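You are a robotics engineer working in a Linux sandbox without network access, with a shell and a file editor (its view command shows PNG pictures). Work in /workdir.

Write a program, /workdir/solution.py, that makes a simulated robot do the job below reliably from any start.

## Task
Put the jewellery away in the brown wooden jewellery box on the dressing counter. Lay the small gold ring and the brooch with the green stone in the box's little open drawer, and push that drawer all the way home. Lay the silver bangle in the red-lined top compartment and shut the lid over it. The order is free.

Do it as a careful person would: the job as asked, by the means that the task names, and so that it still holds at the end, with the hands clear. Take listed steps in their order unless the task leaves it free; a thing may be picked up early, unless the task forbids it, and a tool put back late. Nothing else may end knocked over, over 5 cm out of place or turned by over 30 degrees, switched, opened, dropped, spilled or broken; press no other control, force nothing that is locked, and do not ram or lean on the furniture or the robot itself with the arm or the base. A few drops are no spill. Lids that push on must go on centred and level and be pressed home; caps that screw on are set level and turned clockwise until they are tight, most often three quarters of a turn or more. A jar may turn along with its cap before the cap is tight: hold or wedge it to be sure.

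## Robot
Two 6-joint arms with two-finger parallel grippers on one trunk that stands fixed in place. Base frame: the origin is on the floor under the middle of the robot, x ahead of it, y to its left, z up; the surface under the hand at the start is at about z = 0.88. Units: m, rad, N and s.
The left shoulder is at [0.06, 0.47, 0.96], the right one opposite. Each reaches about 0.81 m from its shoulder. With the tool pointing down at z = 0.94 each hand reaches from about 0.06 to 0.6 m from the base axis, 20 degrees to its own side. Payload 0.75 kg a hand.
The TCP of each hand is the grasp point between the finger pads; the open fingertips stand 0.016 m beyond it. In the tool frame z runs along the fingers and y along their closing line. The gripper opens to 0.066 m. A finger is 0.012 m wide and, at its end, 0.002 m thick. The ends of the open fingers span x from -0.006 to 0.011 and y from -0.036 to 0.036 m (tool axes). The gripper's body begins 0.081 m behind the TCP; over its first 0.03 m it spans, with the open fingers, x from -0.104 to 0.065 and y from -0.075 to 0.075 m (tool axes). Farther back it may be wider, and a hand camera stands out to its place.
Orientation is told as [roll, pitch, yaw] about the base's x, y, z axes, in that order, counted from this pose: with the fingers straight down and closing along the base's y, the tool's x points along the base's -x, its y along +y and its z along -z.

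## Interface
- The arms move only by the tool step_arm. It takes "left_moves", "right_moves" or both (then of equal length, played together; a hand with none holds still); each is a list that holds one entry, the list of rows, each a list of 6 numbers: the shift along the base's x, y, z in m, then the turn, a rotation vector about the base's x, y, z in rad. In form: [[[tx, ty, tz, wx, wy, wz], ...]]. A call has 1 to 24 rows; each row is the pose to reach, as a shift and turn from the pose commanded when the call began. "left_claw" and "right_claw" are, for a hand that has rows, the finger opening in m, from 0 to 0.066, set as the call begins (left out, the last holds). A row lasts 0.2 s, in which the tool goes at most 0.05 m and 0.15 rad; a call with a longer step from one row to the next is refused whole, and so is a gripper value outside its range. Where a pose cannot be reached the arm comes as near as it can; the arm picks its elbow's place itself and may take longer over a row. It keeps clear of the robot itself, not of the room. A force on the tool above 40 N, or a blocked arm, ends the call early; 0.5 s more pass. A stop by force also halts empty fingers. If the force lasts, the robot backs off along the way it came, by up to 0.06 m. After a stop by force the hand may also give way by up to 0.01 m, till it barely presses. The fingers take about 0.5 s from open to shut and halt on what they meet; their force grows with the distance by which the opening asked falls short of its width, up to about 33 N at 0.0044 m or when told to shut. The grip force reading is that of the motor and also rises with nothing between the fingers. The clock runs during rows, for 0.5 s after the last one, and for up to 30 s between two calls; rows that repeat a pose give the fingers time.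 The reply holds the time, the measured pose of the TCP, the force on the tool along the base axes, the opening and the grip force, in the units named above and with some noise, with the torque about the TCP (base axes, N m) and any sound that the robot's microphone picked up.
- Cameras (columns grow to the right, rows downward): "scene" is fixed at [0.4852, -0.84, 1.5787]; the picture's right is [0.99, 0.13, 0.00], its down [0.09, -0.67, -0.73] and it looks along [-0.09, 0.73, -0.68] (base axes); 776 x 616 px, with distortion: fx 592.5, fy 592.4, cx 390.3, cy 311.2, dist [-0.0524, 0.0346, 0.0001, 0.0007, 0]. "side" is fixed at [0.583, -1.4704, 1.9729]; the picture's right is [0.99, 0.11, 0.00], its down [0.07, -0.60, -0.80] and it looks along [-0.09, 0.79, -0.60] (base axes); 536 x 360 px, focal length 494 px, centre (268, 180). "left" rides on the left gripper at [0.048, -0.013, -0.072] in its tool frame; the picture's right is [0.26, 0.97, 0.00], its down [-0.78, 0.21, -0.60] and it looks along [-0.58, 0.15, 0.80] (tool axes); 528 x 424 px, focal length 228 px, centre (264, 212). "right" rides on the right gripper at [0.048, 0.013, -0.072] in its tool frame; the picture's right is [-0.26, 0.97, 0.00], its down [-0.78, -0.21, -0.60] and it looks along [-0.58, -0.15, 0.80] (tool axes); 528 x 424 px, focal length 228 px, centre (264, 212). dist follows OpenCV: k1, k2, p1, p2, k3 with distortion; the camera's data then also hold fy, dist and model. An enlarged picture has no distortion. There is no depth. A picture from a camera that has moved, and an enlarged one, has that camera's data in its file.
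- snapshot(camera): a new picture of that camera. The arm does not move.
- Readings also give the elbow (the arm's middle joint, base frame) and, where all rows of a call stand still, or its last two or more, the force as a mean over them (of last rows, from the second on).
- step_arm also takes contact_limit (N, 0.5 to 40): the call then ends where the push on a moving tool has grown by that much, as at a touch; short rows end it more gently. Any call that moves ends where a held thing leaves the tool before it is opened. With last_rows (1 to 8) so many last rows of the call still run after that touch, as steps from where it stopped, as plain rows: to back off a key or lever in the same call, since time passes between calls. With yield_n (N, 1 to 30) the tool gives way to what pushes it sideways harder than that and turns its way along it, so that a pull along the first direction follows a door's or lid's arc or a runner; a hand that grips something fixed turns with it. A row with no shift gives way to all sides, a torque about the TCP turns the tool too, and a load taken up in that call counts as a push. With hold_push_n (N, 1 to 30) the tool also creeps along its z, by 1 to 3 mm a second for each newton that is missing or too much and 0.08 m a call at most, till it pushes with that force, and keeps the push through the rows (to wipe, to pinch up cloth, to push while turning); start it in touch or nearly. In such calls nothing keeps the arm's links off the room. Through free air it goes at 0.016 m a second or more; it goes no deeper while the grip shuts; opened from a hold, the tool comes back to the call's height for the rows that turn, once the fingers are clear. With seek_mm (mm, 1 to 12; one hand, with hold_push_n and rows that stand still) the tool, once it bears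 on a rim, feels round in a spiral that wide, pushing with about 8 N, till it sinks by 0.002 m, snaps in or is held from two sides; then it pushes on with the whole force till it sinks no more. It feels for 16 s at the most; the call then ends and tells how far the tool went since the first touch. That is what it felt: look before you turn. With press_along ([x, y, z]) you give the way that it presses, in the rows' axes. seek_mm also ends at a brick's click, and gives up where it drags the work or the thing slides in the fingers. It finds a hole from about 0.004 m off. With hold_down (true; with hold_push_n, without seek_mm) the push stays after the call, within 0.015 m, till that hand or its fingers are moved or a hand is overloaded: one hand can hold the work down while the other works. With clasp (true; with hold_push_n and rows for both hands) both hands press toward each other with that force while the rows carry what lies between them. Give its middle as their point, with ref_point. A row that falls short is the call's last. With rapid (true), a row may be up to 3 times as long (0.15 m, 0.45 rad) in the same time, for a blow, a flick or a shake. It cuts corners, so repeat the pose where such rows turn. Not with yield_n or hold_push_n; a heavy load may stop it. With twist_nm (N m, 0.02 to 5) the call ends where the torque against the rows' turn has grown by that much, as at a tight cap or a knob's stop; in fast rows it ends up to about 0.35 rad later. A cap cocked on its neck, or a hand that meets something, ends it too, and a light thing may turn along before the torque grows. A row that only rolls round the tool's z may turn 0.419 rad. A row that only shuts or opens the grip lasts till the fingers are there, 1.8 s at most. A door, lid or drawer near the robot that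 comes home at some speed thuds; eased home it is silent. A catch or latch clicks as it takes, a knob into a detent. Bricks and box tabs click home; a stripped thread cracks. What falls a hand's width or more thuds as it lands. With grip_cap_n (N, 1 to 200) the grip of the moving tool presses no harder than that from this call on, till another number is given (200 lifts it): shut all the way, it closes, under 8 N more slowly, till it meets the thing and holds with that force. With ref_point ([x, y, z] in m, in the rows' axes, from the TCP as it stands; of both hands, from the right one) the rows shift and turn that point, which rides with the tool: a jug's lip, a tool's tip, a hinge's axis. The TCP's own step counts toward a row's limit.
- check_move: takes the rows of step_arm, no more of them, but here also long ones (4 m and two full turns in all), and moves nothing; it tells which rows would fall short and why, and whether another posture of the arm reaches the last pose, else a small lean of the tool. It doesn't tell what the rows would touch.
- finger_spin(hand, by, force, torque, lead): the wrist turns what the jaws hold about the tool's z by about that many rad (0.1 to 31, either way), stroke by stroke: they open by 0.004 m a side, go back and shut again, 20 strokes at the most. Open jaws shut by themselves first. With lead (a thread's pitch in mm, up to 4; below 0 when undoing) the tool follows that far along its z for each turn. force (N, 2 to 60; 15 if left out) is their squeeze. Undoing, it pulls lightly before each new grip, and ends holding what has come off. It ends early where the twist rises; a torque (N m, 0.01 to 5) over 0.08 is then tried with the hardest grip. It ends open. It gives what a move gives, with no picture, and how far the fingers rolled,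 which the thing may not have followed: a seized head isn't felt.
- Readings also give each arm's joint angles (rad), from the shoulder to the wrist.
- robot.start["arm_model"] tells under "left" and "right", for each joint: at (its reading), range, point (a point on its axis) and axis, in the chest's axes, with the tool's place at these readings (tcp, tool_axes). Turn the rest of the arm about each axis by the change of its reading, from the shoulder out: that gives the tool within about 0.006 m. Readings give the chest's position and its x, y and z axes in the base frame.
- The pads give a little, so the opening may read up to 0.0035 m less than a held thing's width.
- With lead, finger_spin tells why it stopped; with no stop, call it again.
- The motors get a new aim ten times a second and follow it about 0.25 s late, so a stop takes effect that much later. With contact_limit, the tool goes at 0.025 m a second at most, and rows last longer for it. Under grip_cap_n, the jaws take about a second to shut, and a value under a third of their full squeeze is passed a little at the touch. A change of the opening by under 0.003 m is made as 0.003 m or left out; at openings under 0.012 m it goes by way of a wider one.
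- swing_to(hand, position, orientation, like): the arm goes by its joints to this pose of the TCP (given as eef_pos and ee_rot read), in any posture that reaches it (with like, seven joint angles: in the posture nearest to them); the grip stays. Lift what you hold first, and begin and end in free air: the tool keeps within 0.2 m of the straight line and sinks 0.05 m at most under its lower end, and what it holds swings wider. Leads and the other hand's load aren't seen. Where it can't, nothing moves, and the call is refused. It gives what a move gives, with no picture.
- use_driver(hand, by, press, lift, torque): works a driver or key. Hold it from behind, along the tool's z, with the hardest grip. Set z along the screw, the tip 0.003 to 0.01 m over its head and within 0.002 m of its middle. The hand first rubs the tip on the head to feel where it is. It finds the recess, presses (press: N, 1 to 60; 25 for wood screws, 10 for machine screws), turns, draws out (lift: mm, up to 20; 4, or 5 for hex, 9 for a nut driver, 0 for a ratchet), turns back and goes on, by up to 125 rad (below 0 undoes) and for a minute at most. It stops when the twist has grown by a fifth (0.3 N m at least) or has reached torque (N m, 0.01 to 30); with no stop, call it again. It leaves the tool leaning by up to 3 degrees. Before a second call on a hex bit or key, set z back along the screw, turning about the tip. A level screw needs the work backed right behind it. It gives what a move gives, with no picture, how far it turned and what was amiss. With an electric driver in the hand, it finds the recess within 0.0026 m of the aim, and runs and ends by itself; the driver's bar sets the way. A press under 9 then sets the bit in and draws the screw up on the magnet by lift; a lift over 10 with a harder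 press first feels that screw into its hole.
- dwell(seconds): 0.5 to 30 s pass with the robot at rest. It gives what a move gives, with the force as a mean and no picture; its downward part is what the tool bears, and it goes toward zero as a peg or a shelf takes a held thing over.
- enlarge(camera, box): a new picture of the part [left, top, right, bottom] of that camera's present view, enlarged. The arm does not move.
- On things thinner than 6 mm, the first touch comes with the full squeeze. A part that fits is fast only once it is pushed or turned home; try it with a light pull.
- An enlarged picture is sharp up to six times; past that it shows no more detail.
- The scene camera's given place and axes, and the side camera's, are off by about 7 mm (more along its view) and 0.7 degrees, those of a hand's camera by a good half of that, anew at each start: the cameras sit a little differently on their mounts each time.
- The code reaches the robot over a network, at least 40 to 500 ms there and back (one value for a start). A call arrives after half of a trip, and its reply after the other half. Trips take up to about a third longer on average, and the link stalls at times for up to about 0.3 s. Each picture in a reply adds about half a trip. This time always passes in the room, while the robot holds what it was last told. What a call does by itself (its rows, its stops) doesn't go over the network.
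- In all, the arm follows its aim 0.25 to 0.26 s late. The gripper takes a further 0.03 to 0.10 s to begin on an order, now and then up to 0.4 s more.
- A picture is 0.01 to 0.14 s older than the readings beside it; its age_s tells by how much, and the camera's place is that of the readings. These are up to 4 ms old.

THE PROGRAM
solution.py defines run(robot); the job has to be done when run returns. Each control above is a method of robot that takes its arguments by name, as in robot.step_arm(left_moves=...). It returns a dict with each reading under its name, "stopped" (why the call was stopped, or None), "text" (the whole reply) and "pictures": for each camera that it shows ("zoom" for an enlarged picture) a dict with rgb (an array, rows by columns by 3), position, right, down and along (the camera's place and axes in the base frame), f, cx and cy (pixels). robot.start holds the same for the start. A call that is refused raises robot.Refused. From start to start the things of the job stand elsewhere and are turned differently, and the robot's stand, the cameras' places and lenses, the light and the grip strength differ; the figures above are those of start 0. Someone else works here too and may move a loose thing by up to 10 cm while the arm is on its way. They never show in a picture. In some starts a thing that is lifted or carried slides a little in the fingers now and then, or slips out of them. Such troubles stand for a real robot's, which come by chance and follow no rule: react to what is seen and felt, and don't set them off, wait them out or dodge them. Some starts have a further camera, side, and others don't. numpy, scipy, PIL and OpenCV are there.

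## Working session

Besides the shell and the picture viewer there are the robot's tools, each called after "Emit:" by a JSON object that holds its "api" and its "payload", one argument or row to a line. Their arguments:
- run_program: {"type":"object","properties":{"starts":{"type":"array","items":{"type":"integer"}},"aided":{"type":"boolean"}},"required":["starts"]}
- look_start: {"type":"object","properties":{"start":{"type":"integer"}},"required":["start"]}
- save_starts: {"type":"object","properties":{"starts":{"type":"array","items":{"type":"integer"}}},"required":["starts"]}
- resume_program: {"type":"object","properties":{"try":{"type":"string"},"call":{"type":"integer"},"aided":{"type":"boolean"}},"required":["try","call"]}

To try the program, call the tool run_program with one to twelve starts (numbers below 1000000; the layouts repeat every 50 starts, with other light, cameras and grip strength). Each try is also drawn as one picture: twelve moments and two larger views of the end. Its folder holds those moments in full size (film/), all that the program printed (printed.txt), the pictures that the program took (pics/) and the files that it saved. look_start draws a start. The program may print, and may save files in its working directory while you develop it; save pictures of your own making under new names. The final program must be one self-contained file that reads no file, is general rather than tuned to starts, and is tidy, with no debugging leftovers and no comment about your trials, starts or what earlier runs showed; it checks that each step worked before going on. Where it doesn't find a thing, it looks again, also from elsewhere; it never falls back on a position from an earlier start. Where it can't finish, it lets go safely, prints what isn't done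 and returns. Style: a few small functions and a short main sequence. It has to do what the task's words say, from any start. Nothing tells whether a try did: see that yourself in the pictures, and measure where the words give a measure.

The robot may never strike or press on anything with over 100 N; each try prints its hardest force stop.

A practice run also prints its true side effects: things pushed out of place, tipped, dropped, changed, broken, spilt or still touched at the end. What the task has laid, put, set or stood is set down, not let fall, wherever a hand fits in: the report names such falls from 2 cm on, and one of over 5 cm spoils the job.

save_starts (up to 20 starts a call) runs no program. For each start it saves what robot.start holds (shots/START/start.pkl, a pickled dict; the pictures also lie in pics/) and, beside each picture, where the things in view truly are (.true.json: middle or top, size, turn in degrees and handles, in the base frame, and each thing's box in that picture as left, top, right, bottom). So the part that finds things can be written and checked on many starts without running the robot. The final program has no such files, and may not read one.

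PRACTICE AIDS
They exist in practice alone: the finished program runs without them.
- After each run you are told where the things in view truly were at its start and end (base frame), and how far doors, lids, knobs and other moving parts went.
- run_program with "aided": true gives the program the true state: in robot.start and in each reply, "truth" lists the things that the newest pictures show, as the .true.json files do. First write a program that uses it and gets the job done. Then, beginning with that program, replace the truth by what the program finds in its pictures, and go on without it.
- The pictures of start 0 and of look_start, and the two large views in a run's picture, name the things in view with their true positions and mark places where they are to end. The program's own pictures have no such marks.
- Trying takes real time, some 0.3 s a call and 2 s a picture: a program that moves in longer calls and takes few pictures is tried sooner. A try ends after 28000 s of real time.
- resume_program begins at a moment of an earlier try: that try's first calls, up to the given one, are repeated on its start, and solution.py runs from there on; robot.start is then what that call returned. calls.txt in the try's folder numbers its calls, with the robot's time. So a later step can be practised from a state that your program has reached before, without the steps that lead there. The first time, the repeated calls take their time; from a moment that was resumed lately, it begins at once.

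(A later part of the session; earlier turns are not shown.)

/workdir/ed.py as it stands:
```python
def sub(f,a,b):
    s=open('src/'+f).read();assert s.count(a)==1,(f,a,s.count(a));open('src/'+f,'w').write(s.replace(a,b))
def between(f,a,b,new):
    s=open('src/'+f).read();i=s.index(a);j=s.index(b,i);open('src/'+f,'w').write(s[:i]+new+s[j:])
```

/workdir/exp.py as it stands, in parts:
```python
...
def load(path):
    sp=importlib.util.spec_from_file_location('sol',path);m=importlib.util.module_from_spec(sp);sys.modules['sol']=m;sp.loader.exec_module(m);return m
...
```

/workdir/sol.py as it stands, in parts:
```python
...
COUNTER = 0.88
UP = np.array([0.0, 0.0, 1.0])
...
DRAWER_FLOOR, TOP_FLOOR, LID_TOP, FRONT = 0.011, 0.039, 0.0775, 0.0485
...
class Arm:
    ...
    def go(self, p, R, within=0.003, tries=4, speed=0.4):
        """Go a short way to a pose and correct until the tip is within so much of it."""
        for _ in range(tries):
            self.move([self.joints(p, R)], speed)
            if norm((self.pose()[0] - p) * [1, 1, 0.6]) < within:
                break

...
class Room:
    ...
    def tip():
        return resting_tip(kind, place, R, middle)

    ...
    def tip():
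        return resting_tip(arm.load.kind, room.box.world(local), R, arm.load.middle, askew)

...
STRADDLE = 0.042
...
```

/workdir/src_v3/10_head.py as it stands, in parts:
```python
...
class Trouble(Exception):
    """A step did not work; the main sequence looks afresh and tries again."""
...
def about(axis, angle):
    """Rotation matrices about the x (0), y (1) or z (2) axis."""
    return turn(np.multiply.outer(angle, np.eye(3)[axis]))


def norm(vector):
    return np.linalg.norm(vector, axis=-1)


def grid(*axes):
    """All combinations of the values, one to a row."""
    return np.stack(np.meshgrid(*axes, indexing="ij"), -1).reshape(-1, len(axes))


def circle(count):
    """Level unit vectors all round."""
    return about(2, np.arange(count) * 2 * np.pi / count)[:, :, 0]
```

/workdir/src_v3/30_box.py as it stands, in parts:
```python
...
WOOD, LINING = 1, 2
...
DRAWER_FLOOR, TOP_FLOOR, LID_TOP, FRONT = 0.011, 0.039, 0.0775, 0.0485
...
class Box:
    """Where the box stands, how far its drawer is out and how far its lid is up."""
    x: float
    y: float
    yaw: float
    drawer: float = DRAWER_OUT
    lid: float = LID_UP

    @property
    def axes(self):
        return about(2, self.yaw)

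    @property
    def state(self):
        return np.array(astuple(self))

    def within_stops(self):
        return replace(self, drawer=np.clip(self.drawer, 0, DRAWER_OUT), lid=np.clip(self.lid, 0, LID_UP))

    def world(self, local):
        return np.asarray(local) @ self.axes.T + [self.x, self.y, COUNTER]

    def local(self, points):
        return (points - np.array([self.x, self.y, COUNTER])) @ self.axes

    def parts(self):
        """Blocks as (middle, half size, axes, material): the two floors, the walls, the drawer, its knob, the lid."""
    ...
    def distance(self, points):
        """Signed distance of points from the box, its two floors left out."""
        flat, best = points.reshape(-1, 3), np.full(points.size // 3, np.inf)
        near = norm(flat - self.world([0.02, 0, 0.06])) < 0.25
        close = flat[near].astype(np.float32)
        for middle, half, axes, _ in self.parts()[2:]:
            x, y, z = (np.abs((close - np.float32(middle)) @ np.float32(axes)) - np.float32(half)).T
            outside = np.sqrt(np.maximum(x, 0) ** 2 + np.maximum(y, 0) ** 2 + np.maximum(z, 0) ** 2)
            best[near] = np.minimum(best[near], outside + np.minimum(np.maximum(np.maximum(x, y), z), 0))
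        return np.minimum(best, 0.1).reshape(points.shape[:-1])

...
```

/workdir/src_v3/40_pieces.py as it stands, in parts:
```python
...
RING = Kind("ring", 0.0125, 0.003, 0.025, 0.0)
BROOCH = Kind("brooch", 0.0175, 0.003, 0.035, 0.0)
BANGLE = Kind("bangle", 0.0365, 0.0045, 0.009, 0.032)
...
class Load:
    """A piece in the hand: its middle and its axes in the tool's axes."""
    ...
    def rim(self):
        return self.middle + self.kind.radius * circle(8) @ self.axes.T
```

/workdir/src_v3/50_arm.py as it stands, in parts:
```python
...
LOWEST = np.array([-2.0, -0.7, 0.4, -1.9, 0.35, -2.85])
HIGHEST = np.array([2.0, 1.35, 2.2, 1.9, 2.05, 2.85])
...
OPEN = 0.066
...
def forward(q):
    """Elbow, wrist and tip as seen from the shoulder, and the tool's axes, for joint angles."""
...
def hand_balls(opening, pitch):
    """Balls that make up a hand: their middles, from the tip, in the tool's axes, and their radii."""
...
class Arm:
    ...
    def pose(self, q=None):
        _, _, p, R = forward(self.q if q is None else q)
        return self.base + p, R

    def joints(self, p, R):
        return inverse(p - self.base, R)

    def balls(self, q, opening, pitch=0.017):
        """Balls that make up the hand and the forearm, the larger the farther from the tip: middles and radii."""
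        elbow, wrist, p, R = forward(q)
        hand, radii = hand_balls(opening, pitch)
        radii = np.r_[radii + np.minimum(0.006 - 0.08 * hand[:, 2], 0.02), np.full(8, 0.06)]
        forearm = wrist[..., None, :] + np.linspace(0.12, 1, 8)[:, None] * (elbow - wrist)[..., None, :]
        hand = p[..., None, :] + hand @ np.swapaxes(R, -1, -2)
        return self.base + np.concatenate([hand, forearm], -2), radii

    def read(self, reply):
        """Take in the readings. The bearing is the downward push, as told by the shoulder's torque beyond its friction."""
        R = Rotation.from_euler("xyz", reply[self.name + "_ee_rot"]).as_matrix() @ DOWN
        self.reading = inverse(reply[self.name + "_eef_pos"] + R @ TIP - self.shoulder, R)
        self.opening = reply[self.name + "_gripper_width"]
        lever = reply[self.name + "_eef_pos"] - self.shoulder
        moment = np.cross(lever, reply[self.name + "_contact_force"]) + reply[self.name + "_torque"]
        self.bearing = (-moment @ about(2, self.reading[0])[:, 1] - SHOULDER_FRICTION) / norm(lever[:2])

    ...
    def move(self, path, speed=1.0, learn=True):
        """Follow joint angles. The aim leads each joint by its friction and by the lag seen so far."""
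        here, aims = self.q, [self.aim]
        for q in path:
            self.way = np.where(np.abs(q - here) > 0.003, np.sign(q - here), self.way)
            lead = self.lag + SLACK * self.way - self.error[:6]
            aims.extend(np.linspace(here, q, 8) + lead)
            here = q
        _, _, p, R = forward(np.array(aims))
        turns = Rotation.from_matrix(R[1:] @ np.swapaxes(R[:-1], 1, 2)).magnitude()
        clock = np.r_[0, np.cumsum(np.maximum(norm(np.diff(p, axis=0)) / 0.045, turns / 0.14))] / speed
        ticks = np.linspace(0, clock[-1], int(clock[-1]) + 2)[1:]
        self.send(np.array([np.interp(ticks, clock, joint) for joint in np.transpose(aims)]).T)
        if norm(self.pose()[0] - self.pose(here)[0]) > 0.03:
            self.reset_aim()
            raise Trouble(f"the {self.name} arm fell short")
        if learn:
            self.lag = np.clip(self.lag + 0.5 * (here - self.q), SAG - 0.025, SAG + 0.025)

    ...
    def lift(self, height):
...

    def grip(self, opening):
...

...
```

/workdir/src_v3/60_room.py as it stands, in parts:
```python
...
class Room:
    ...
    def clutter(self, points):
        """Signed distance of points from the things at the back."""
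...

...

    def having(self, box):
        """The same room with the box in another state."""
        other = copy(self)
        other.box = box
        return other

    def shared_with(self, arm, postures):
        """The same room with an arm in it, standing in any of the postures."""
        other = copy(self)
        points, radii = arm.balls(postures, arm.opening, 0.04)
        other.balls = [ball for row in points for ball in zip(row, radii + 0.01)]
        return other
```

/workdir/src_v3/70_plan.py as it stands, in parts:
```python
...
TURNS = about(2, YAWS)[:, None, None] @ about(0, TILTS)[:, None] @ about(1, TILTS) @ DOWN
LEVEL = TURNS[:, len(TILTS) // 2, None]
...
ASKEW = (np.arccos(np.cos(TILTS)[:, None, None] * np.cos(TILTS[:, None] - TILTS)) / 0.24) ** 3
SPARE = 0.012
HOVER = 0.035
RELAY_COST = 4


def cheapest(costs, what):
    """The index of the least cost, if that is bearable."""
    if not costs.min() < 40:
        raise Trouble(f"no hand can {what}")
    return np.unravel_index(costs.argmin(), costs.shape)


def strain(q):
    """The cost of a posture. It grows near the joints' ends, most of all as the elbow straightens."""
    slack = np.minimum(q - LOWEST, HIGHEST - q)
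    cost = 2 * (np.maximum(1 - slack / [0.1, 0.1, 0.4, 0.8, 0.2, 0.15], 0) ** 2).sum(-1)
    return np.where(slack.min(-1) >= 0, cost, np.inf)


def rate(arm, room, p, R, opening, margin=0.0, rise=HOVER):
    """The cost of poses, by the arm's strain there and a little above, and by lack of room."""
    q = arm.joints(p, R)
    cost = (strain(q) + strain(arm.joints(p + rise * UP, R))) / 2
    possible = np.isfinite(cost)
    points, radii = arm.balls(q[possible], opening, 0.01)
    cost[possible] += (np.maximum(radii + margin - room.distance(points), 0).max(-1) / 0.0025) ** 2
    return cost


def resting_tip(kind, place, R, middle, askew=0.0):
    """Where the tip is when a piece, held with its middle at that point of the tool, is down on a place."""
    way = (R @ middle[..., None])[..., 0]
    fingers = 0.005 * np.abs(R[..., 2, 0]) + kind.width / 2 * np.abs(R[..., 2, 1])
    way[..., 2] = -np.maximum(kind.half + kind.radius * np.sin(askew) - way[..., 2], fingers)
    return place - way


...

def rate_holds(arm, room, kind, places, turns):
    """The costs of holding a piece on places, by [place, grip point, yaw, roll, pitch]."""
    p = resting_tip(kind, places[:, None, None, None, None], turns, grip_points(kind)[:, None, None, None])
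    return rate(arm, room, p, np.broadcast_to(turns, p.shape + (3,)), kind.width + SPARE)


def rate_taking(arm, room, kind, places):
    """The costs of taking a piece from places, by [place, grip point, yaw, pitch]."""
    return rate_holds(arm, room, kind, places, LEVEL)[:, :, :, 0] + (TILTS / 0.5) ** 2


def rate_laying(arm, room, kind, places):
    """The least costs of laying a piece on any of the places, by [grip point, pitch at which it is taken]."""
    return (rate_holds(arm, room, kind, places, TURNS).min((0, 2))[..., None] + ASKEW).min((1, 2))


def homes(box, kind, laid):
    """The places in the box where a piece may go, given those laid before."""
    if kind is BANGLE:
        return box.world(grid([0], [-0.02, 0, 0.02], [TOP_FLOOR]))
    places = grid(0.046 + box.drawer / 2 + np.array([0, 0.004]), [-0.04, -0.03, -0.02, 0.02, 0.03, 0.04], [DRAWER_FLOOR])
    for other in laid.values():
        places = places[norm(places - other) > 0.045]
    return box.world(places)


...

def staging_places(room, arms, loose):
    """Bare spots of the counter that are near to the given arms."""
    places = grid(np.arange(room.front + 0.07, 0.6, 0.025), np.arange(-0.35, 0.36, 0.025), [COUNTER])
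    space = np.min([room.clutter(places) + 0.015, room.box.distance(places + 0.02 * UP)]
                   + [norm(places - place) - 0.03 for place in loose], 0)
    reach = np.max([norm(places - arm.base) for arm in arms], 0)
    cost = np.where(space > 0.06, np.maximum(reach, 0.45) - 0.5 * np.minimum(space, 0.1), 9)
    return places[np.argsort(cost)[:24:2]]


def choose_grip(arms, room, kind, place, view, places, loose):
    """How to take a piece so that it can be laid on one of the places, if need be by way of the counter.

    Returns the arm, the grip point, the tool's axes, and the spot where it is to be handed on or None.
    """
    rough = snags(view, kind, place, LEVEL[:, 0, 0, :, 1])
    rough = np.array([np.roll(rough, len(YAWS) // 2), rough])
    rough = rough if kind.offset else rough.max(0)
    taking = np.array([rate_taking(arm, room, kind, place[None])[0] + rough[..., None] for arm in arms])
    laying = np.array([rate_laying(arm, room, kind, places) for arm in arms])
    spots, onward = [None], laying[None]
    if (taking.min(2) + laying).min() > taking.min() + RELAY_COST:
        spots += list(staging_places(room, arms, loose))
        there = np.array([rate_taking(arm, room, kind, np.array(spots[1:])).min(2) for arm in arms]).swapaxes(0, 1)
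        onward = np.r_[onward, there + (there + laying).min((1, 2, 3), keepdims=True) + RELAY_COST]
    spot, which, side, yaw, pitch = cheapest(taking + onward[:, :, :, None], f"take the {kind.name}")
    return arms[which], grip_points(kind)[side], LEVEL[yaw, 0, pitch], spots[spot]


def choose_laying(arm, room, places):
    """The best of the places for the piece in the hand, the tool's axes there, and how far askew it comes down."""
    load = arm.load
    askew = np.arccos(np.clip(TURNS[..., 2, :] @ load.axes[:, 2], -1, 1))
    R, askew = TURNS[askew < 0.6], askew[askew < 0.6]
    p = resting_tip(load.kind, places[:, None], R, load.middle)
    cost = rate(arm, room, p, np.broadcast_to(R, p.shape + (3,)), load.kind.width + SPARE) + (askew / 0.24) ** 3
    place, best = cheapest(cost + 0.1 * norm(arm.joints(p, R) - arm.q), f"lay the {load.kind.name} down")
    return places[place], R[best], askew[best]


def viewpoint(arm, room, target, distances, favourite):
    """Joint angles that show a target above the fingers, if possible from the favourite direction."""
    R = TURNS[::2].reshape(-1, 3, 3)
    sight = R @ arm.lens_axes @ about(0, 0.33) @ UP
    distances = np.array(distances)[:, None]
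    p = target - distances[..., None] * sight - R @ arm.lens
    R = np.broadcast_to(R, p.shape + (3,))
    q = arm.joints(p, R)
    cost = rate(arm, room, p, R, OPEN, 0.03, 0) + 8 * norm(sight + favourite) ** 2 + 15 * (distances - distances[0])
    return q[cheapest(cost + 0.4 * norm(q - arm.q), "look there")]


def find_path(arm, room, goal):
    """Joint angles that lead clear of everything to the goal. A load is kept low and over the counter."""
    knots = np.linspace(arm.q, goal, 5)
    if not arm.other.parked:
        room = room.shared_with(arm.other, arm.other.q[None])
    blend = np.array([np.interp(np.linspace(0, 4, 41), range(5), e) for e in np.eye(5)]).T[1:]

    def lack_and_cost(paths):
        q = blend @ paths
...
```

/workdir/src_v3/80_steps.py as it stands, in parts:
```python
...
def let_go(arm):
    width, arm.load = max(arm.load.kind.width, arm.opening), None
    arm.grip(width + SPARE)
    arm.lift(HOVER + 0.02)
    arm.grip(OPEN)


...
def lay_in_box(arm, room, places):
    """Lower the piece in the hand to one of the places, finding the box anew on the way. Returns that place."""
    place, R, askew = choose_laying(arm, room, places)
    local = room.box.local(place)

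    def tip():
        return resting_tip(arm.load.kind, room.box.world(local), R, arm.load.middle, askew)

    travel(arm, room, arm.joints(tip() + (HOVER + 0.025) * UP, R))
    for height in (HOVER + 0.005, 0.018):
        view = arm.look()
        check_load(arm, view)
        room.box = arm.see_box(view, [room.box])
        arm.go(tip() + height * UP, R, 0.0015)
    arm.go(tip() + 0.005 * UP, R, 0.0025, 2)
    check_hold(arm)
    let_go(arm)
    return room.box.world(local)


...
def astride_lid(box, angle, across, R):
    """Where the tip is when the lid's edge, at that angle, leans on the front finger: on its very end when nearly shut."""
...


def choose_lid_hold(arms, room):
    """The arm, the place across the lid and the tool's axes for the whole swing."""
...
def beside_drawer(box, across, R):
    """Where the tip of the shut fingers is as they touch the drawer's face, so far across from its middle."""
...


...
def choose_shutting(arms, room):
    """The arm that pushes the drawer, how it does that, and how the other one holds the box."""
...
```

```bash
cd /workdir && cat > e1.py <<'E'
from ed import *
# ---- box: solid when shut
sub('30_box.py','''    @property
    def state(self):''','''    @property
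    def covered(self):
        return self.lid < 0.1

    @property
    def state(self):''')
sub('30_box.py','''        """Signed distance of points from the box, its two floors left out."""
''','''        """Signed distance of points from the box. Where pieces may lie, it is taken to be somewhat lower."""
        blocks = self.parts()[2:]
        if self.covered:
            blocks[-1] = self.world([0.0028, 0, 0.035]), np.array([0.0508, 0.08, 0.035]), self.axes, WOOD
''')
sub('30_box.py','''        for middle, half, axes, _ in self.parts()[2:]:
            x, y, z''','''        for middle, half, axes, _ in blocks:
            x, y, z''')
sub('40_pieces.py','circle(8) @ self.axes.T','circle(16) @ self.axes.T')
between('50_arm.py','    def balls(self','    def read(self','''    def balls(self, q, opening, pitch):
        """Balls that make up the hand, its load and the forearm: their middles, radii and the margins they need."""
        elbow, wrist, p, R = forward(q)
        hand, radii = hand_balls(opening, pitch)
        if self.load:
            hand, radii = np.r_[hand, self.load.rim()], np.r_[radii, 0 * self.load.rim()[:, 0]]
        margins = np.r_[np.clip(0.006 - 0.08 * hand[:, 2], 0.006, 0.02), np.full(8, 0.02)]
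        forearm = wrist[..., None, :] + np.linspace(0.12, 1, 8)[:, None] * (elbow - wrist)[..., None, :]
        hand = p[..., None, :] + hand @ np.swapaxes(R, -1, -2)
        return self.base + np.concatenate([hand, forearm], -2), np.r_[radii, np.full(8, 0.04)], margins

''')
sub('60_room.py','''        points, radii = arm.balls(postures, arm.opening, 0.04)
        other.balls = [ball for row in points for ball in zip(row, radii + 0.01)]''','''        points, radii, margins = arm.balls(postures, arm.opening, 0.04)
        other.balls = [ball for row in points for ball in zip(row, radii + margins + 0.01)]''')
sub('60_room.py','''    def having(self''','''    def exposure(self, points):
        """The cost of having a piece at points near the counter's edge."""
        return (np.maximum(self.front + 0.12 - points[..., 0], 0) / 0.04) ** 2

    def having(self''')
between('70_plan.py','def strain(q)','def resting_tip','''def strain(q):
    """The cost of a posture. It grows near the joints' ends, most of all as the elbow straightens."""
    slack = np.minimum(q - LOWEST, HIGHEST - q)
    cost = 2 * (np.maximum(1 - slack / [0.1, 0.1, 0.4, 0.8, 0.2, 0.15], 0) ** 2).sum(-1) + 0.08 * q[..., 5] ** 2
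    return np.where(slack.min(-1) >= 0, cost, np.inf)


def crowding(arm, room, q, opening, spare, pitch):
    """The cost of lack of room round an arm: none where it keeps its margins and the spare, TOUCHING at a touch."""
    points, radii, margins = arm.balls(q, opening, pitch)
    return TOUCHING * np.maximum(1 - ((room.distance(points) - radii) / (margins + spare)).min(-1), 0) ** 3


def rate(arm, room, p, R, opening, spare=0.0, rise=HOVER):
    """The cost of poses, by the arm's strain there and a little above, and by lack of room."""
    q = arm.joints(p, R)
    cost = (strain(q) + strain(arm.joints(p + rise * UP, R))) / 2
    possible = np.isfinite(cost)
    cost[possible] += crowding(arm, room, q[possible], opening, spare, 0.007)
    return cost


''')
sub('70_plan.py','''RELAY_COST = 4
''','''RELAY_COST = 4
TOUCHING = 40
''')
sub('70_plan.py','if not costs.min() < 40:','if not costs.min() < TOUCHING:')
between('70_plan.py','def staging_places','def choose_grip','''def staging_places(room, arms, loose):
    """Bare spots of the counter that are near to the given arms."""
    places = grid(np.arange(room.front + 0.06, 0.6, 0.025), np.arange(-0.35, 0.36, 0.025), [COUNTER])
    space = np.min([room.clutter(places) + 0.015, room.box.distance(places + 0.02 * UP)]
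                   + [norm(places - place) - 0.03 for place in loose], 0)
    reach = np.max([norm(places - arm.base) for arm in arms], 0)
    cost = np.maximum(reach, 0.45) - 0.5 * np.minimum(space, 0.1) + 0.02 * room.exposure(places)
    return places[np.argsort(np.where(space > 0.055, cost, 9))[:48:2]]


''')
sub('70_plan.py','''        spots += list(staging_places(room, arms, loose))
        there = np.array([rate_taking(arm, room, kind, np.array(spots[1:])).min(2) for arm in arms]).swapaxes(0, 1)
        onward = np.r_[onward, there + (there + laying).min((1, 2, 3), keepdims=True) + RELAY_COST]
''','''        stages = staging_places(room, arms, loose)
        if room.box.covered:
            stages = np.r_[stages, room.box.world(grid([0], [-0.03, 0, 0.03], [LID_TOP]))]
        there = np.array([rate_taking(arm, room, kind, stages).min(2) for arm in arms]).swapaxes(0, 1)
        rest = (there + laying).min((1, 2, 3)) + room.exposure(stages) + RELAY_COST
        spots, onward = spots + list(stages), np.r_[onward, there + rest[:, None, None, None]]
''')
sub('70_plan.py','p = resting_tip(load.kind, places[:, None], R, load.middle)','p = resting_tip(load.kind, places[:, None], R, load.middle, askew)')
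sub('70_plan.py','rate(arm, room, p, R, OPEN, 0.03, 0)','rate(arm, room, p, R, OPEN, 0.06, 0)')
s=open('src/70_plan.py').read();s=s[:s.index('def find_path')]+'''def cheapest_way(costs, shifts):
    """One shift for each row of costs, from none to none by small steps, such that their sum is least."""
    steps = norm(shifts[:, None] - shifts) / 0.02
    steps = np.where(steps < 1.5, 0.1 * steps ** 2, np.inf)
    way, origins = [norm(shifts).argmin()], []
    total = steps[way[0]] + costs[1]
    for row in costs[2:]:
        origins.append((total[:, None] + steps).argmin(0))
        total = (total[:, None] + steps).min(0) + row
    for origin in origins[::-1]:
        way.append(origin[way[-1]])
    return shifts[[way[0]] + way[::-1]]


def find_path(arm, room, goal):
    """Joint angles that lead to the goal, bent aside and up to keep clear. A load goes low and well over the counter."""
    if not arm.other.parked:
        room = room.shared_with(arm.other, arm.other.q[None])
    crowded = partial(crowding, arm, room, opening=arm.opening, spare=0.03, pitch=0.028)
    straight = np.linspace(arm.q, goal, 37)
    if not arm.load and crowded(straight).max() < 0.1:
        return straight[1:]
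    p, R = arm.pose(straight)
    p[:, 2] = np.linspace(p[0, 2], p[-1, 2], len(p))
    heading = np.arctan2(*(p[-1] - p[0])[1::-1])
    shifts = grid([0], np.linspace(-0.16, 0.16, 17), np.linspace(-0.08, 0.2, 15)) @ about(2, heading).T
    tips = p[:, None] + shifts
    q = arm.joints(tips, R[:, None])
    q[..., 5] = straight[:, 5:]
    costs = crowded(q) + np.minimum(0.3 * strain(q), TOUCHING) + 2 * norm(shifts)
    if arm.load:
        costs += 20 * np.abs(tips[..., 2] - COUNTER - HOVER - 0.01) + room.exposure(tips)
    way = cheapest_way(costs, shifts)
    for _ in range(4):
        way[1:-1] = (way[:-2] + 2 * way[1:-1] + way[2:]) / 4
    path = arm.joints(p + way, R)
    path[:, 5] = straight[:, 5]
    costs = crowded(path)
    if costs.max() > max(20, costs[0] + 3, costs[-1] + 3) or np.abs(np.diff(path, axis=0)).max() > 0.5:
        raise Trouble(f"no clear way for the {arm.name} arm")
    return path[1:]
''';open('src/70_plan.py','w').write(s)
sub('50_arm.py','''        here, aims = self.q, [self.aim]
        for q in path:
            self.way = np.where(np.abs(q - here) > 0.003, np.sign(q - here), self.way)
''','''        here, mark, aims = self.q, self.q, [self.aim]
        for q in path:
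            moved = np.abs(q - mark) > 0.003
            self.way, mark = np.where(moved, np.sign(q - mark), self.way), np.where(moved, q, mark)
''')
E
python3 e1.py && sh build.sh && cat > t24.py <<'E'
"""offline: the whole plan on true layouts"""
from t11 import *
import pickle
C=[];ch=sol.cheapest
def c2(c,w): C.append(round(float(c.min()),1));return ch(c,w)
sol.cheapest=c2
sol.snags=lambda view,kind,place,ways:np.zeros(len(ways))
LOG=[]
def goto(arm,room,q,tag):
    t=time.time()
    try: path=find_path(arm,room,q)
    except Trouble as e:
        print('   PATH',tag,e);arm.reading=q.copy();return ''
    full=np.r_[[arm.q],path];dense=np.array([np.interp(np.linspace(0,len(full)-1,150),range(len(full)),k) for k in full.T]).T
    pts,rad,mar=arm.balls(dense,arm.opening,.007);gap=(room.distance(pts)-rad).min(-1);gb=(room.box.distance(pts)-rad).min(-1);tip=arm.pose(dense)[0]
    far=(norm(tip-tip[0])>.04)&(norm(tip-tip[-1])>.04)
    LOG.append(dict(tag=tag,arm=arm.name,tip=tip,gap=gap,gb=gb,far=far,load=bool(arm.load),box=room.box.state,front=room.front,t=time.time()-t,q=dense))
    arm.reading=q.copy()
    return ' [gap %d z %d edge %d]'%(1e3*gap[far].min() if far.any() else 99,1e3*(tip[:,2].max()-COUNTER),1e3*(tip[:,0].min()-room.front))
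def look(arm,room,place,s):
    goto(arm.other,room,arm.other.rest,(s,'park')) if not arm.other.parked else 0
    arm.opening=OPEN;box=room.box
    if place is None or norm(box.local(place)[:2]-[.03,0])<.09: q=viewpoint(arm,room,box.world([.03,0,.04]),(.26,.33,.4),box.axes@[.2,0,.98])
    else:
        toward=(arm.base-place)*[.5,.5,0]+UP;q=viewpoint(arm,room,place,(.2,.26,.34),toward/norm(toward))
    C.pop();goto(arm,room,q,(s,'view'))
def stow(s,arms,room,pieces,kind,laid):
    place=pieces.pop(kind);o=kind.name[:2]+':'
    for _ in range(3):
        look(min(arms,key=lambda a:norm(a.base-place)+.15*a.parked),room,place,s)
        arm,middle,R,spot=choose_grip(arms,room,kind,place,None,homes(room.box,kind,laid),list(pieces.values()));tot=C.pop()
        if not arm.other.parked: goto(arm.other,room,arm.other.rest,(s,'park'))
        arm.opening=kind.width+SPARE;p=resting_tip(kind,place,R,middle);goto(arm,room,arm.joints(p+HOVER*UP,R),(s,'take'))
        arm.opening=kind.width;arm.load=Load(kind,middle*[0,1,0]+(place+kind.half*UP-p)@R*[1,0,1],R.T)
        place,R2,askew=choose_laying(arm,room,homes(room.box,kind,laid) if spot is None else spot[None]);c=C.pop()
        p=resting_tip(kind,place,R2,arm.load.middle,askew);boxed=place[2]>COUNTER+.005
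        pts,rad,_=arm.balls(arm.joints(p,R2),kind.width+SPARE,.003);g=(room.box.distance(pts)-rad).min()
        o+=' %s%.0f>%s %.1f/g%d/a%d'%(arm.name[0].upper(),tot,'home' if spot is None else 'lid' if boxed else '(%d,%d)'%tuple(place[:2]*1e3),c,min(g*1e3,99),np.degrees(askew))
        o+=goto(arm,room,arm.joints(p+(HOVER+.025*boxed)*UP,R2),(s,'carry'+kind.name));arm.load=None
        if spot is None: laid[kind]=room.box.local(place);look(arm,room,None,s);return o
    return o+' FAIL'
if __name__=='__main__':
  for s in eval(sys.argv[1]):
    arms,room,pieces=world(s);laid={};o=[];t=time.time()
    try:
        o.append(stow(s,arms,room,pieces,BANGLE,laid))
        a,ac,R=choose_lid_hold(arms,room);o.append('lid %s%.0f'%(a.name[0],C.pop()))
        if not a.other.parked: goto(a.other,room,a.other.rest,(s,'park'))
        a.opening=STRADDLE;goto(a,room,a.joints(astride_lid(room.box,room.box.lid-.13,ac,R)-.045*R[:,2],R),(s,'lid'))
        room.box.lid=0;a.reading=a.joints(astride_lid(room.box,0,ac,R)+HOVER*UP,R);look(a,room,None,s)
        for k in(BROOCH,RING): o.append(stow(s,arms,room,pieces,k,laid))
        a,push,hold=choose_shutting(arms,room);o.append('dr %s%.0f'%(a.name[0],C.pop()))
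        if not a.parked: goto(a,room,a.rest,(s,'park'))
        b=a.other;a.opening=b.opening=0;goto(b,room,b.joints(hold[0]+HOVER*UP,hold[1]),(s,'hold'));b.reading=b.joints(*hold)
        goto(a,room,a.joints(beside_drawer(room.box,push[0],push[1])+.008*room.box.axes[:,0]+(HOVER+.01)*UP,push[1]),(s,'push'))
    except Trouble as e: o.append(str(e))
    print(s,' | '.join(o),'%ds'%(time.time()-t),flush=True)
  pickle.dump(LOG,open(sys.argv[2],'wb'))
E
export OMP_NUM_THREADS=1 OPENBLAS_NUM_THREADS=1; (python3 t24.py "[0,15,38]" /tmp/a.pk > o1.txt 2>&1 &  python3 t24.py "[1,29,16]" /tmp/b.pk > o2.txt 2>&1; wait); cat o1.txt o2.txt
```

```text
0 ba: R2>home 1.4/g6/a7 [gap 25 z 105 edge 115] | lid l1 | br: R0>home 0.3/g5/a0 [gap 28 z 74 edge 98] | ri: R1>home 0.3/g8/a7 [gap 29 z 85 edge 71] | dr r2 16s
   PATH (15, 'take') no clear way for the left arm
   PATH (15, 'carrybangle') no clear way for the left arm
15 ba: R9>(260,-124) 0.2/g16/a0 [gap 37 z 53 edge 32] L2>home 1.5/g6/a10 | lid l0 | br: R5>lid 0.1/g7/a0 [gap 22 z 138 edge 119] L0>home 0.4/g5/a7 [gap 27 z 113 edge 68] | ri: R6>lid 0.1/g7/a0 [gap 25 z 139 edge 119] L0>home 0.4/g7/a7 [gap 23 z 113 edge 118] | dr l2 28s
   PATH (38, 'carrybangle') no clear way for the right arm
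38 ba: R12>home 4.6/g5/a15 | lid l1 | br: R6>lid 0.1/g7/a0 [gap 24 z 138 edge 102] L1>home 0.6/g6/a7 [gap 26 z 113 edge 67] | ri: R6>lid 0.1/g7/a0 [gap 25 z 139 edge 132] L1>home 0.5/g7/a0 [gap 25 z 113 edge 117] | dr l2 25s
   PATH (1, 'push') no clear way for the right arm
1 ba: R6>(360,0) 0.1/g36/a0 [gap 36 z 42 edge 79] L2>home 1.0/g5/a7 [gap 19 z 206 edge 71] | lid l0 | br: R5>(385,0) 0.0/g58/a0 [gap 35 z 40 edge 135] L0>home 0.6/g4/a0 [gap 23 z 107 edge 31] | ri: R6>(385,0) 0.1/g58/a0 [gap 35 z 40 edge 135] L1>home 0.8/g7/a0 [gap 24 z 107 edge 46] | dr r2 23s
   PATH (29, 'take') no clear way for the left arm
   PATH (29, 'push') no clear way for the right arm
29 ba: R6>(335,-49) 0.1/g15/a0 [gap 36 z 48 edge 111] L2>home 1.2/g5/a7 [gap 17 z 209 edge 81] | lid l0 | br: R6>(410,0) 0.0/g37/a0 [gap 33 z 40 edge 202] L1>home 1.4/g6/a7 [gap 26 z 109 edge 43] | ri: R7>(335,-49) 0.2/g18/a0 [gap 39 z 40 edge 135] L2>home 1.4/g5/a7 [gap 26 z 109 edge 73] | dr r2 29s
   PATH (16, 'carrybangle') no clear way for the right arm
16 ba: R2>home 2.4/g5/a10 | lid r2 | br: R6>lid 0.1/g7/a0 [gap 26 z 138 edge 107] L1>home 0.6/g5/a7 [gap 25 z 116 edge 108] | ri: R6>lid 0.1/g7/a0 [gap 22 z 139 edge 123] L1>home 0.7/g7/a7 [gap 31 z 115 edge 119] | dr l2 25s
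```

```bash
cd /workdir && cat > t25.py <<'E'
from t24 import *
import t24,traceback
fp=sol.find_path
def f(arm,room,goal):
    try: return fp(arm,room,goal)
    except Trouble as e:
        L=e.__traceback__.tb_next.tb_frame.f_locals
        np.set_printoptions(precision=0,suppress=True,linewidth=250)
        print('q0',arm.q*100,'q1',goal*100,'p0',L['p'][0]*1e3,'p1',L['p'][-1]*1e3,'jump %.2f'%np.abs(np.diff(L['path'],axis=0)).max())
        print(' cost',L['costs'][::2]);w=L['way']@about(2,L['heading'])
        print(' aside',w[::2,1]*100);print(' up',w[::2,2]*100);print(' strain',strain(L['path'])[::2])
        raise
t24.find_path=f
for s in eval(sys.argv[1]):
    arms,room,pieces=world(s);print(s,stow(s,arms,room,pieces,BANGLE,{}))
E
python3 t25.py "[15,38,16,29]"
```

```text
q0 [ 90. -35. 160.   0. 175.   0.] q1 [-139.   97.   70.   33.  105.  244.] p0 [ 189.  632. 1128.] p1 [ 239. -149.  917.] jump 0.10
 cost [ 0.  0.  0.  0.  0.  0.  0.  0.  0.  0.  0.  0.  0.  0.  0.  4. 39. 80.  3.]
 aside [ 0.  0.  0.  0.  0.  0.  0.  0.  0.  0.  0.  0.  0.  0. -0. -1. -3. -3.  0.]
 up [0. 0. 0. 0. 0. 0. 0. 0. 0. 0. 0. 0. 0. 2. 6. 9. 8. 4. 0.]
 strain [0. 0. 0. 0. 0. 0. 0. 0. 0. 0. 0. 0. 0. 0. 0. 1. 0. 0. 1.]
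   PATH (15, 'take') no clear way for the left arm
q0 [-139.   97.   70.   33.  105.  244.] q1 [ -93.   50.  121.  -40.  130. -218.] p0 [ 239. -149.  917.] p1 [278.  39. 992.] jump 0.14
 cost [ 3. 14. 17.  2.  3.  5.  5.  5. 11. 13.  0.  0.  0.  0.  0.  0. 13. 42. 16.]
 aside [ 0. -1.  0.  2.  1.  0. -1. -2.  0.  3.  4.  2.  1. -0. -1. -3. -3. -2.  0.]
 up [ 0.  4.  8. 10.  9.  8.  8.  8. 10. 13. 14. 14. 13. 12. 12. 11.  8.  4.  0.]
 strain [1. 1. 2. 2. 1. 1. 2. 2. 1. 1. 1. 1. 1. 1. 1. 1. 0. 0. 0.]
   PATH (15, 'carrybangle') no clear way for the left arm
15 ba: R9>(260,-124) 0.2/g16/a0 [gap 37 z 53 edge 32] L2>home 1.5/g6/a10
q0 [-11.  52. 141.  41. 108. 182.] q1 [ 120.  107.   23.  -47.  175. -121.] p0 [ 533. -443.  921.] p1 [356.  25. 999.] jump 0.12
 cost [ 0.  0.  0.  0.  0.  0.  0.  0.  0.  0.  0.  0.  0.  0.  1.  0. 13. 48. 17.]
 aside [ 0.  2.  4.  8. 11. 12. 11. 10.  8.  7.  6.  6.  8. 10. 10. 10.  8.  4.  0.]
 up [ 0.  0. -0. -1. -2. -2. -2. -2. -3. -4. -4. -2.  2.  6. 10. 11.  8.  4.  0.]
 strain [ 0.  0.  0.  0.  0.  0.  0.  0.  0.  0.  0.  0.  0.  0.  0.  1.  1.  2. inf]
   PATH (38, 'carrybangle') no clear way for the right arm
38 ba: R12>home 4.6/g5/a15
q0 [  27.   52.  139.  -26.  132. -122.] q1 [118.  90.  57. -28. 198. -44.] p0 [ 478. -411.  920.] p1 [292. -58. 983.] jump 0.11
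 cost [ 1.  0.  0.  0.  0.  0.  0.  0.  0.  0.  1.  0.  0.  0.  3.  5. 32. 44. 18.]
 aside [ 0.  2.  2.  2.  4.  7. 10. 12. 15. 16. 14. 10.  9.  9. 10.  9.  7.  4.  0.]
 up [ 0.  0.  0. -0. -1. -2. -2. -2.  0.  4.  7.  8.  7.  7.  9. 10.  8.  4.  0.]
 strain [0. 0. 0. 0. 0. 0. 0. 0. 0. 0. 0. 0. 0. 0. 0. 1. 1. 1. 1.]
   PATH (16, 'carrybangle') no clear way for the right arm
16 ba: R2>home 2.4/g5/a10
q0 [ 90. -35. 160.   0. 175.   0.] q1 [-122.   93.   74.   39.  145.  162.] p0 [ 189.  632. 1128.] p1 [328. -19. 917.] jump 0.10
 cost [ 0.  0.  0.  0.  0.  0.  0.  0.  0.  0.  0.  0.  0.  0.  0.  0.  4. 67. 13.]
 aside [ 0.  0.  0.  0.  0.  0.  0.  0.  0.  0.  0.  0.  1.  2.  2.  2.  1. -1.  0.]
 up [0. 0. 0. 0. 0. 0. 0. 0. 0. 0. 0. 0. 1. 4. 7. 8. 7. 4. 0.]
 strain [0. 0. 0. 0. 0. 0. 0. 0. 0. 0. 0. 0. 0. 0. 0. 1. 1. 0. 0.]
   PATH (29, 'take') no clear way for the left arm
29 ba: R6>(335,-49) 0.1/g15/a0 [gap 36 z 48 edge 111] L2>home 1.2/g5/a7 [gap 17 z 209 edge 81]
```

```bash
cd /workdir && cat > e2.py <<'E'
from ed import *
s=open('src/70_plan.py').read();s=s[:s.index('def cheapest_way')]+'''def cheapest_way(costs, start, end):
    """The cells of a lattice of costs that lead from one cell to another at the least sum."""
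    steps = grid(*[[-1, 0, 1]] * 3)
    lengths, costs = 0.15 * norm(steps), np.pad(costs, 1, constant_values=np.inf)
    total, way = np.full(costs.shape, np.inf), [np.add(start, 1)]
    total[tuple(np.add(end, 1))] = 0
    for _ in range(sum(costs.shape) + 20):
        total = np.minimum(total, costs + ndimage.grey_erosion(total, structure=-lengths.reshape(3, 3, 3)))
    while total[tuple(way[-1])] > 0:
        way.append(way[-1] + steps[(total[tuple((way[-1] + steps).T)] + lengths + ~steps.any(1)).argmin()])
    return tuple(np.transpose(way) - 1)


def find_path(arm, room, goal):
    """Joint angles that lead to the goal, bent aside and up to keep clear. A load goes low and well over the counter."""
    if not arm.other.parked:
        room = room.shared_with(arm.other, arm.other.q[None])
    crowded = partial(crowding, arm, room, opening=arm.opening, spare=0.03, pitch=0.028)
    straight = np.linspace(arm.q, goal, 33)
    if not arm.load and crowded(straight).max() < 0.1:
        return straight[1:]
    p, R = arm.pose(straight)
    p[:, 2] = np.linspace(p[0, 2], p[-1, 2], len(p))
    heading = np.arctan2(*(p[-1] - p[0])[1::-1])
    shifts = 0.02 * grid([0], range(-8, 9), range(-4, 11)).reshape(17, 15, 3) @ about(2, heading).T
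    tips = p[:, None, None] + shifts
    q = arm.joints(tips, R[:, None, None])
    q[..., 5] = straight[:, 5, None, None]
    costs = crowded(q) + np.minimum(0.3 * strain(q), TOUCHING) + norm(shifts)
    if arm.load:
        costs += 20 * np.abs(tips[..., 2] - COUNTER - HOVER - 0.01) + room.exposure(tips)
    path = q[cheapest_way(costs, (0, 8, 4), (len(p) - 1, 8, 4))]
    for _ in range(3):
        path[1:-1] = (path[:-2] + 2 * path[1:-1] + path[2:]) / 4
    costs = crowded(path)
    if costs.max() > max(20, costs[0] + 3, costs[-1] + 3):
        raise Trouble(f"no clear way for the {arm.name} arm")
    return path[1:]
''';open('src/70_plan.py','w').write(s)
sub('70_plan.py','''SPARE = 0.012
HOVER = 0.035
''','''# How much wider than a piece the fingers open to take it and to let it go.
SPARE, RELEASE = 0.012, 0.007
# How far over its goal the tip arrives: on the counter and in the box.
HOVER, HIGH = 0.035, 0.055
''')
sub('70_plan.py','spare=0.0, rise=HOVER','spare=0.0, rise=HIGH')
sub('70_plan.py','def rate_holds(arm, room, kind, places, turns):','def rate_holds(arm, room, kind, places, turns, spare):')
sub('70_plan.py','p.shape + (3,)), kind.width + SPARE)','p.shape + (3,)), kind.width + spare)')
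sub('70_plan.py','places, LEVEL)','places, LEVEL, SPARE)')
sub('70_plan.py','places, TURNS)','places, TURNS, RELEASE)')
sub('70_plan.py','load.kind.width + SPARE) + (askew','load.kind.width + RELEASE) + (askew')
sub('70_plan.py','grid([0], [-0.02, 0, 0.02], [TOP_FLOOR])','grid([0], [-0.028, -0.02, 0, 0.02, 0.028], [TOP_FLOOR])')
sub('80_steps.py','''    arm.grip(width + SPARE)
    arm.lift(HOVER + 0.02)''','''    arm.grip(width + RELEASE)
    arm.lift(HIGH)''')
sub('80_steps.py','tip() + (HOVER + 0.025) * UP','tip() + HIGH * UP')
E
python3 e2.py && sh build.sh && sed -i 's/HOVER+.025\*boxed/HOVER+.02*boxed/; s/arm.joints(p,R2),kind.width+SPARE/arm.joints(p,R2),kind.width+RELEASE/' t24.py && export OMP_NUM_THREADS=1 OPENBLAS_NUM_THREADS=1; (python3 t24.py "[0,15,38]" /tmp/a.pk > o1.txt 2>&1 &  python3 t24.py "[1,29,16]" /tmp/b.pk > o2.txt 2>&1; wait); cat o1.txt o2.txt
```

```text
0 ba: R2>home 1.3/g6/a7 [gap 28 z 111 edge 120] | lid l1 | br: R0>home 0.3/g5/a0 [gap 27 z 71 edge 99] | ri: R1>home 0.3/g9/a7 [gap 27 z 101 edge 71] | dr r2 19s
   PATH (15, 'carrybangle') no clear way for the left arm
15 ba: R9>(260,-124) 0.2/g16/a0 [gap 38 z 54 edge 32] L2>home 1.5/g6/a10 | lid l0 | br: R5>lid 0.2/g9/a7 [gap 23 z 136 edge 118] L0>home 0.4/g5/a7 [gap 25 z 113 edge 68] | ri: R6>lid 0.1/g7/a0 [gap 21 z 134 edge 119] L0>home 0.3/g9/a7 [gap 26 z 113 edge 118] | dr l2 31s
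   PATH (38, 'carrybangle') no clear way for the right arm
38 ba: R12>home 6.2/g5/a23 | lid l1 | br: R6>lid 0.2/g7/a0 [gap 24 z 133 edge 102] L1>home 0.6/g4/a0 [gap 27 z 113 edge 68] | ri: R6>lid 0.1/g7/a0 [gap 25 z 134 edge 131] L1>home 0.4/g7/a0 [gap 24 z 113 edge 117] | dr l2 21s
1 ba: R6>(360,0) 0.2/g36/a0 [gap 36 z 43 edge 79] L2>home 0.9/g5/a7 [gap 19 z 204 edge 80] | lid l0 | br: R5>(385,0) 0.0/g58/a0 [gap 37 z 40 edge 135] L0>home 0.5/g4/a0 [gap 22 z 104 edge 31] | ri: R6>(385,0) 0.1/g58/a0 [gap 36 z 40 edge 135] L1>home 0.7/g8/a0 [gap 19 z 104 edge 46] | dr r2 30s
29 ba: R6>(310,-49) 0.1/g25/a0 [gap 35 z 55 edge 76] L2>home 1.2/g5/a7 [gap 16 z 206 edge 77] | lid l0 | br: R6>(385,0) 0.0/g25/a0 [gap 32 z 40 edge 185] L1>home 1.1/g6/a7 [gap 22 z 109 edge 43] | ri: R6>(310,-49) 0.2/g22/a0 [gap 41 z 40 edge 110] L1>home 1.2/g5/a7 [gap 25 z 106 edge 73] | dr r2 30s
   PATH (16, 'carrybangle') no clear way for the right arm
16 ba: R3>home 2.2/g5/a7 | lid r2 | br: R6>lid 0.1/g7/a0 [gap 22 z 133 edge 98] L1>home 0.5/g5/a7 [gap 25 z 115 edge 108] | ri: R6>lid 0.1/g7/a0 [gap 27 z 134 edge 107] L1>home 0.6/g7/a7 [gap 26 z 115 edge 117] | dr l2 21s
```

```bash
cd /workdir && cat > t25.py <<'E'
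from t24 import *
import t24,traceback
fp=sol.find_path;cw=sol.cheapest_way;W=[]
def c2(*a): W.append(cw(*a));W.append(a[0][W[-1]]);return W[-2]
sol.cheapest_way=c2
def f(arm,room,goal):
    try: return fp(arm,room,goal)
    except Trouble as e:
        L=e.__traceback__.tb_next.tb_frame.f_locals
        np.set_printoptions(precision=0,suppress=True,linewidth=250)
        print('q0',arm.q*100,'q1',goal*100,'p0',L['p'][0]*1e3,'p1',L['p'][-1]*1e3,'jump %.2f'%np.abs(np.diff(L['path'],axis=0)).max())
        n=12;print(' cost',L['costs'][-n:],'raw',W[-1][-n:]);w=W[-2]
        print(' prog',w[0][-n:],'aside',w[1][-n:]-8,' up',w[2][-n:]-4,' strain',strain(L['path'])[-n:])
        j=L['costs'].argmax();pts,rad,mar=arm.balls(L['path'][j],arm.opening,.028);g=room.distance(pts)-rad;b=(g/(mar+.03)).argmin();print(' worst',j,len(L['costs']),'ball',b,len(rad),room.box.local(pts[b])*1e3,g[b]*1e3)
        raise
t24.find_path=f
for s in eval(sys.argv[1]):
    arms,room,pieces=world(s);print(s,stow(s,arms,room,pieces,BANGLE,{}))
E
python3 t25.py "[15,38,16]"
```

```text
q0 [-139.   97.   70.   33.  105.  244.] q1 [ -92.   52.  120.  -40.  130. -217.] p0 [ 239. -149.  917.] p1 [286.  39. 987.] jump 0.16
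 cost [ 0.  0.  0.  0.  0.  0.  1. 13. 25. 15. 14. 15.] raw [ 4.  4.  4.  4.  4.  4.  5. 17. 16. 16. 16. 17.]
 prog [24 25 26 27 28 29 30 31 32 32 32 32] aside [ 0 -1 -1 -1 -1  0  1  2  3  2  1  0]  up [6 6 6 6 6 5 5 4 3 2 1 0]  strain [1. 1. 2. 1. 1. 0. 0. 0. 0. 0. 0. 0.]
 worst 35 39 ball 84 93 [-35.  15. 162.] 5.194805096834898
   PATH (15, 'carrybangle') no clear way for the left arm
15 ba: R9>(260,-124) 0.2/g16/a0 [gap 38 z 54 edge 32] L2>home 1.5/g6/a10
q0 [-11.  52. 141.  41. 108. 182.] q1 [ 127.   94.   53.  -64.  160. -102.] p0 [ 533. -443.  921.] p1 [ 347.   23. 1003.] jump 0.11
 cost [ 0.  0.  1.  1.  0.  0.  1.  3. 16. 43. 43. 17.] raw [ 2.  2.  3.  4.  4.  5.  6.  8. 22. 50. 34. 19.]
 prog [22 23 24 25 26 27 28 29 30 31 32 32] aside [4 4 5 5 4 4 5 4 3 2 1 0]  up [2 3 4 5 6 6 5 4 3 2 1 0]  strain [0. 0. 0. 0. 0. 0. 0. 0. 0. 0. 1. 1.]
 worst 31 34 ball 69 93 [-49.  72. 139.] -1.009252853691578
   PATH (38, 'carrybangle') no clear way for the right arm
38 ba: R12>home 6.2/g5/a23
q0 [  1.  36. 164.  41.  97. 190.] q1 [116.  94.  49. -36. 192. -74.] p0 [ 483. -393.  921.] p1 [326. -47. 985.] jump 0.12
 cost [ 1.  0.  0.  0.  0.  0.  4. 23. 44. 53. 39. 17.] raw [ 3.  4.  4.  4.  5.  5.  5. 17. 43. 56. 28. 18.]
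 prog [23 24 25 26 27 28 29 30 29 30 31 32] aside [6 5 5 5 5 5 4 3 2 1 0 0]  up [5 6 6 6 6 5 5 4 3 2 1 0]  strain [0. 0. 0. 1. 1. 1. 1. 1. 1. 2. 2. 1.]
 worst 32 35 ball 73 93 [-46.   5. 141.] -3.43000004068017
   PATH (16, 'carrybangle') no clear way for the right arm
16 ba: R3>home 2.2/g5/a7
```

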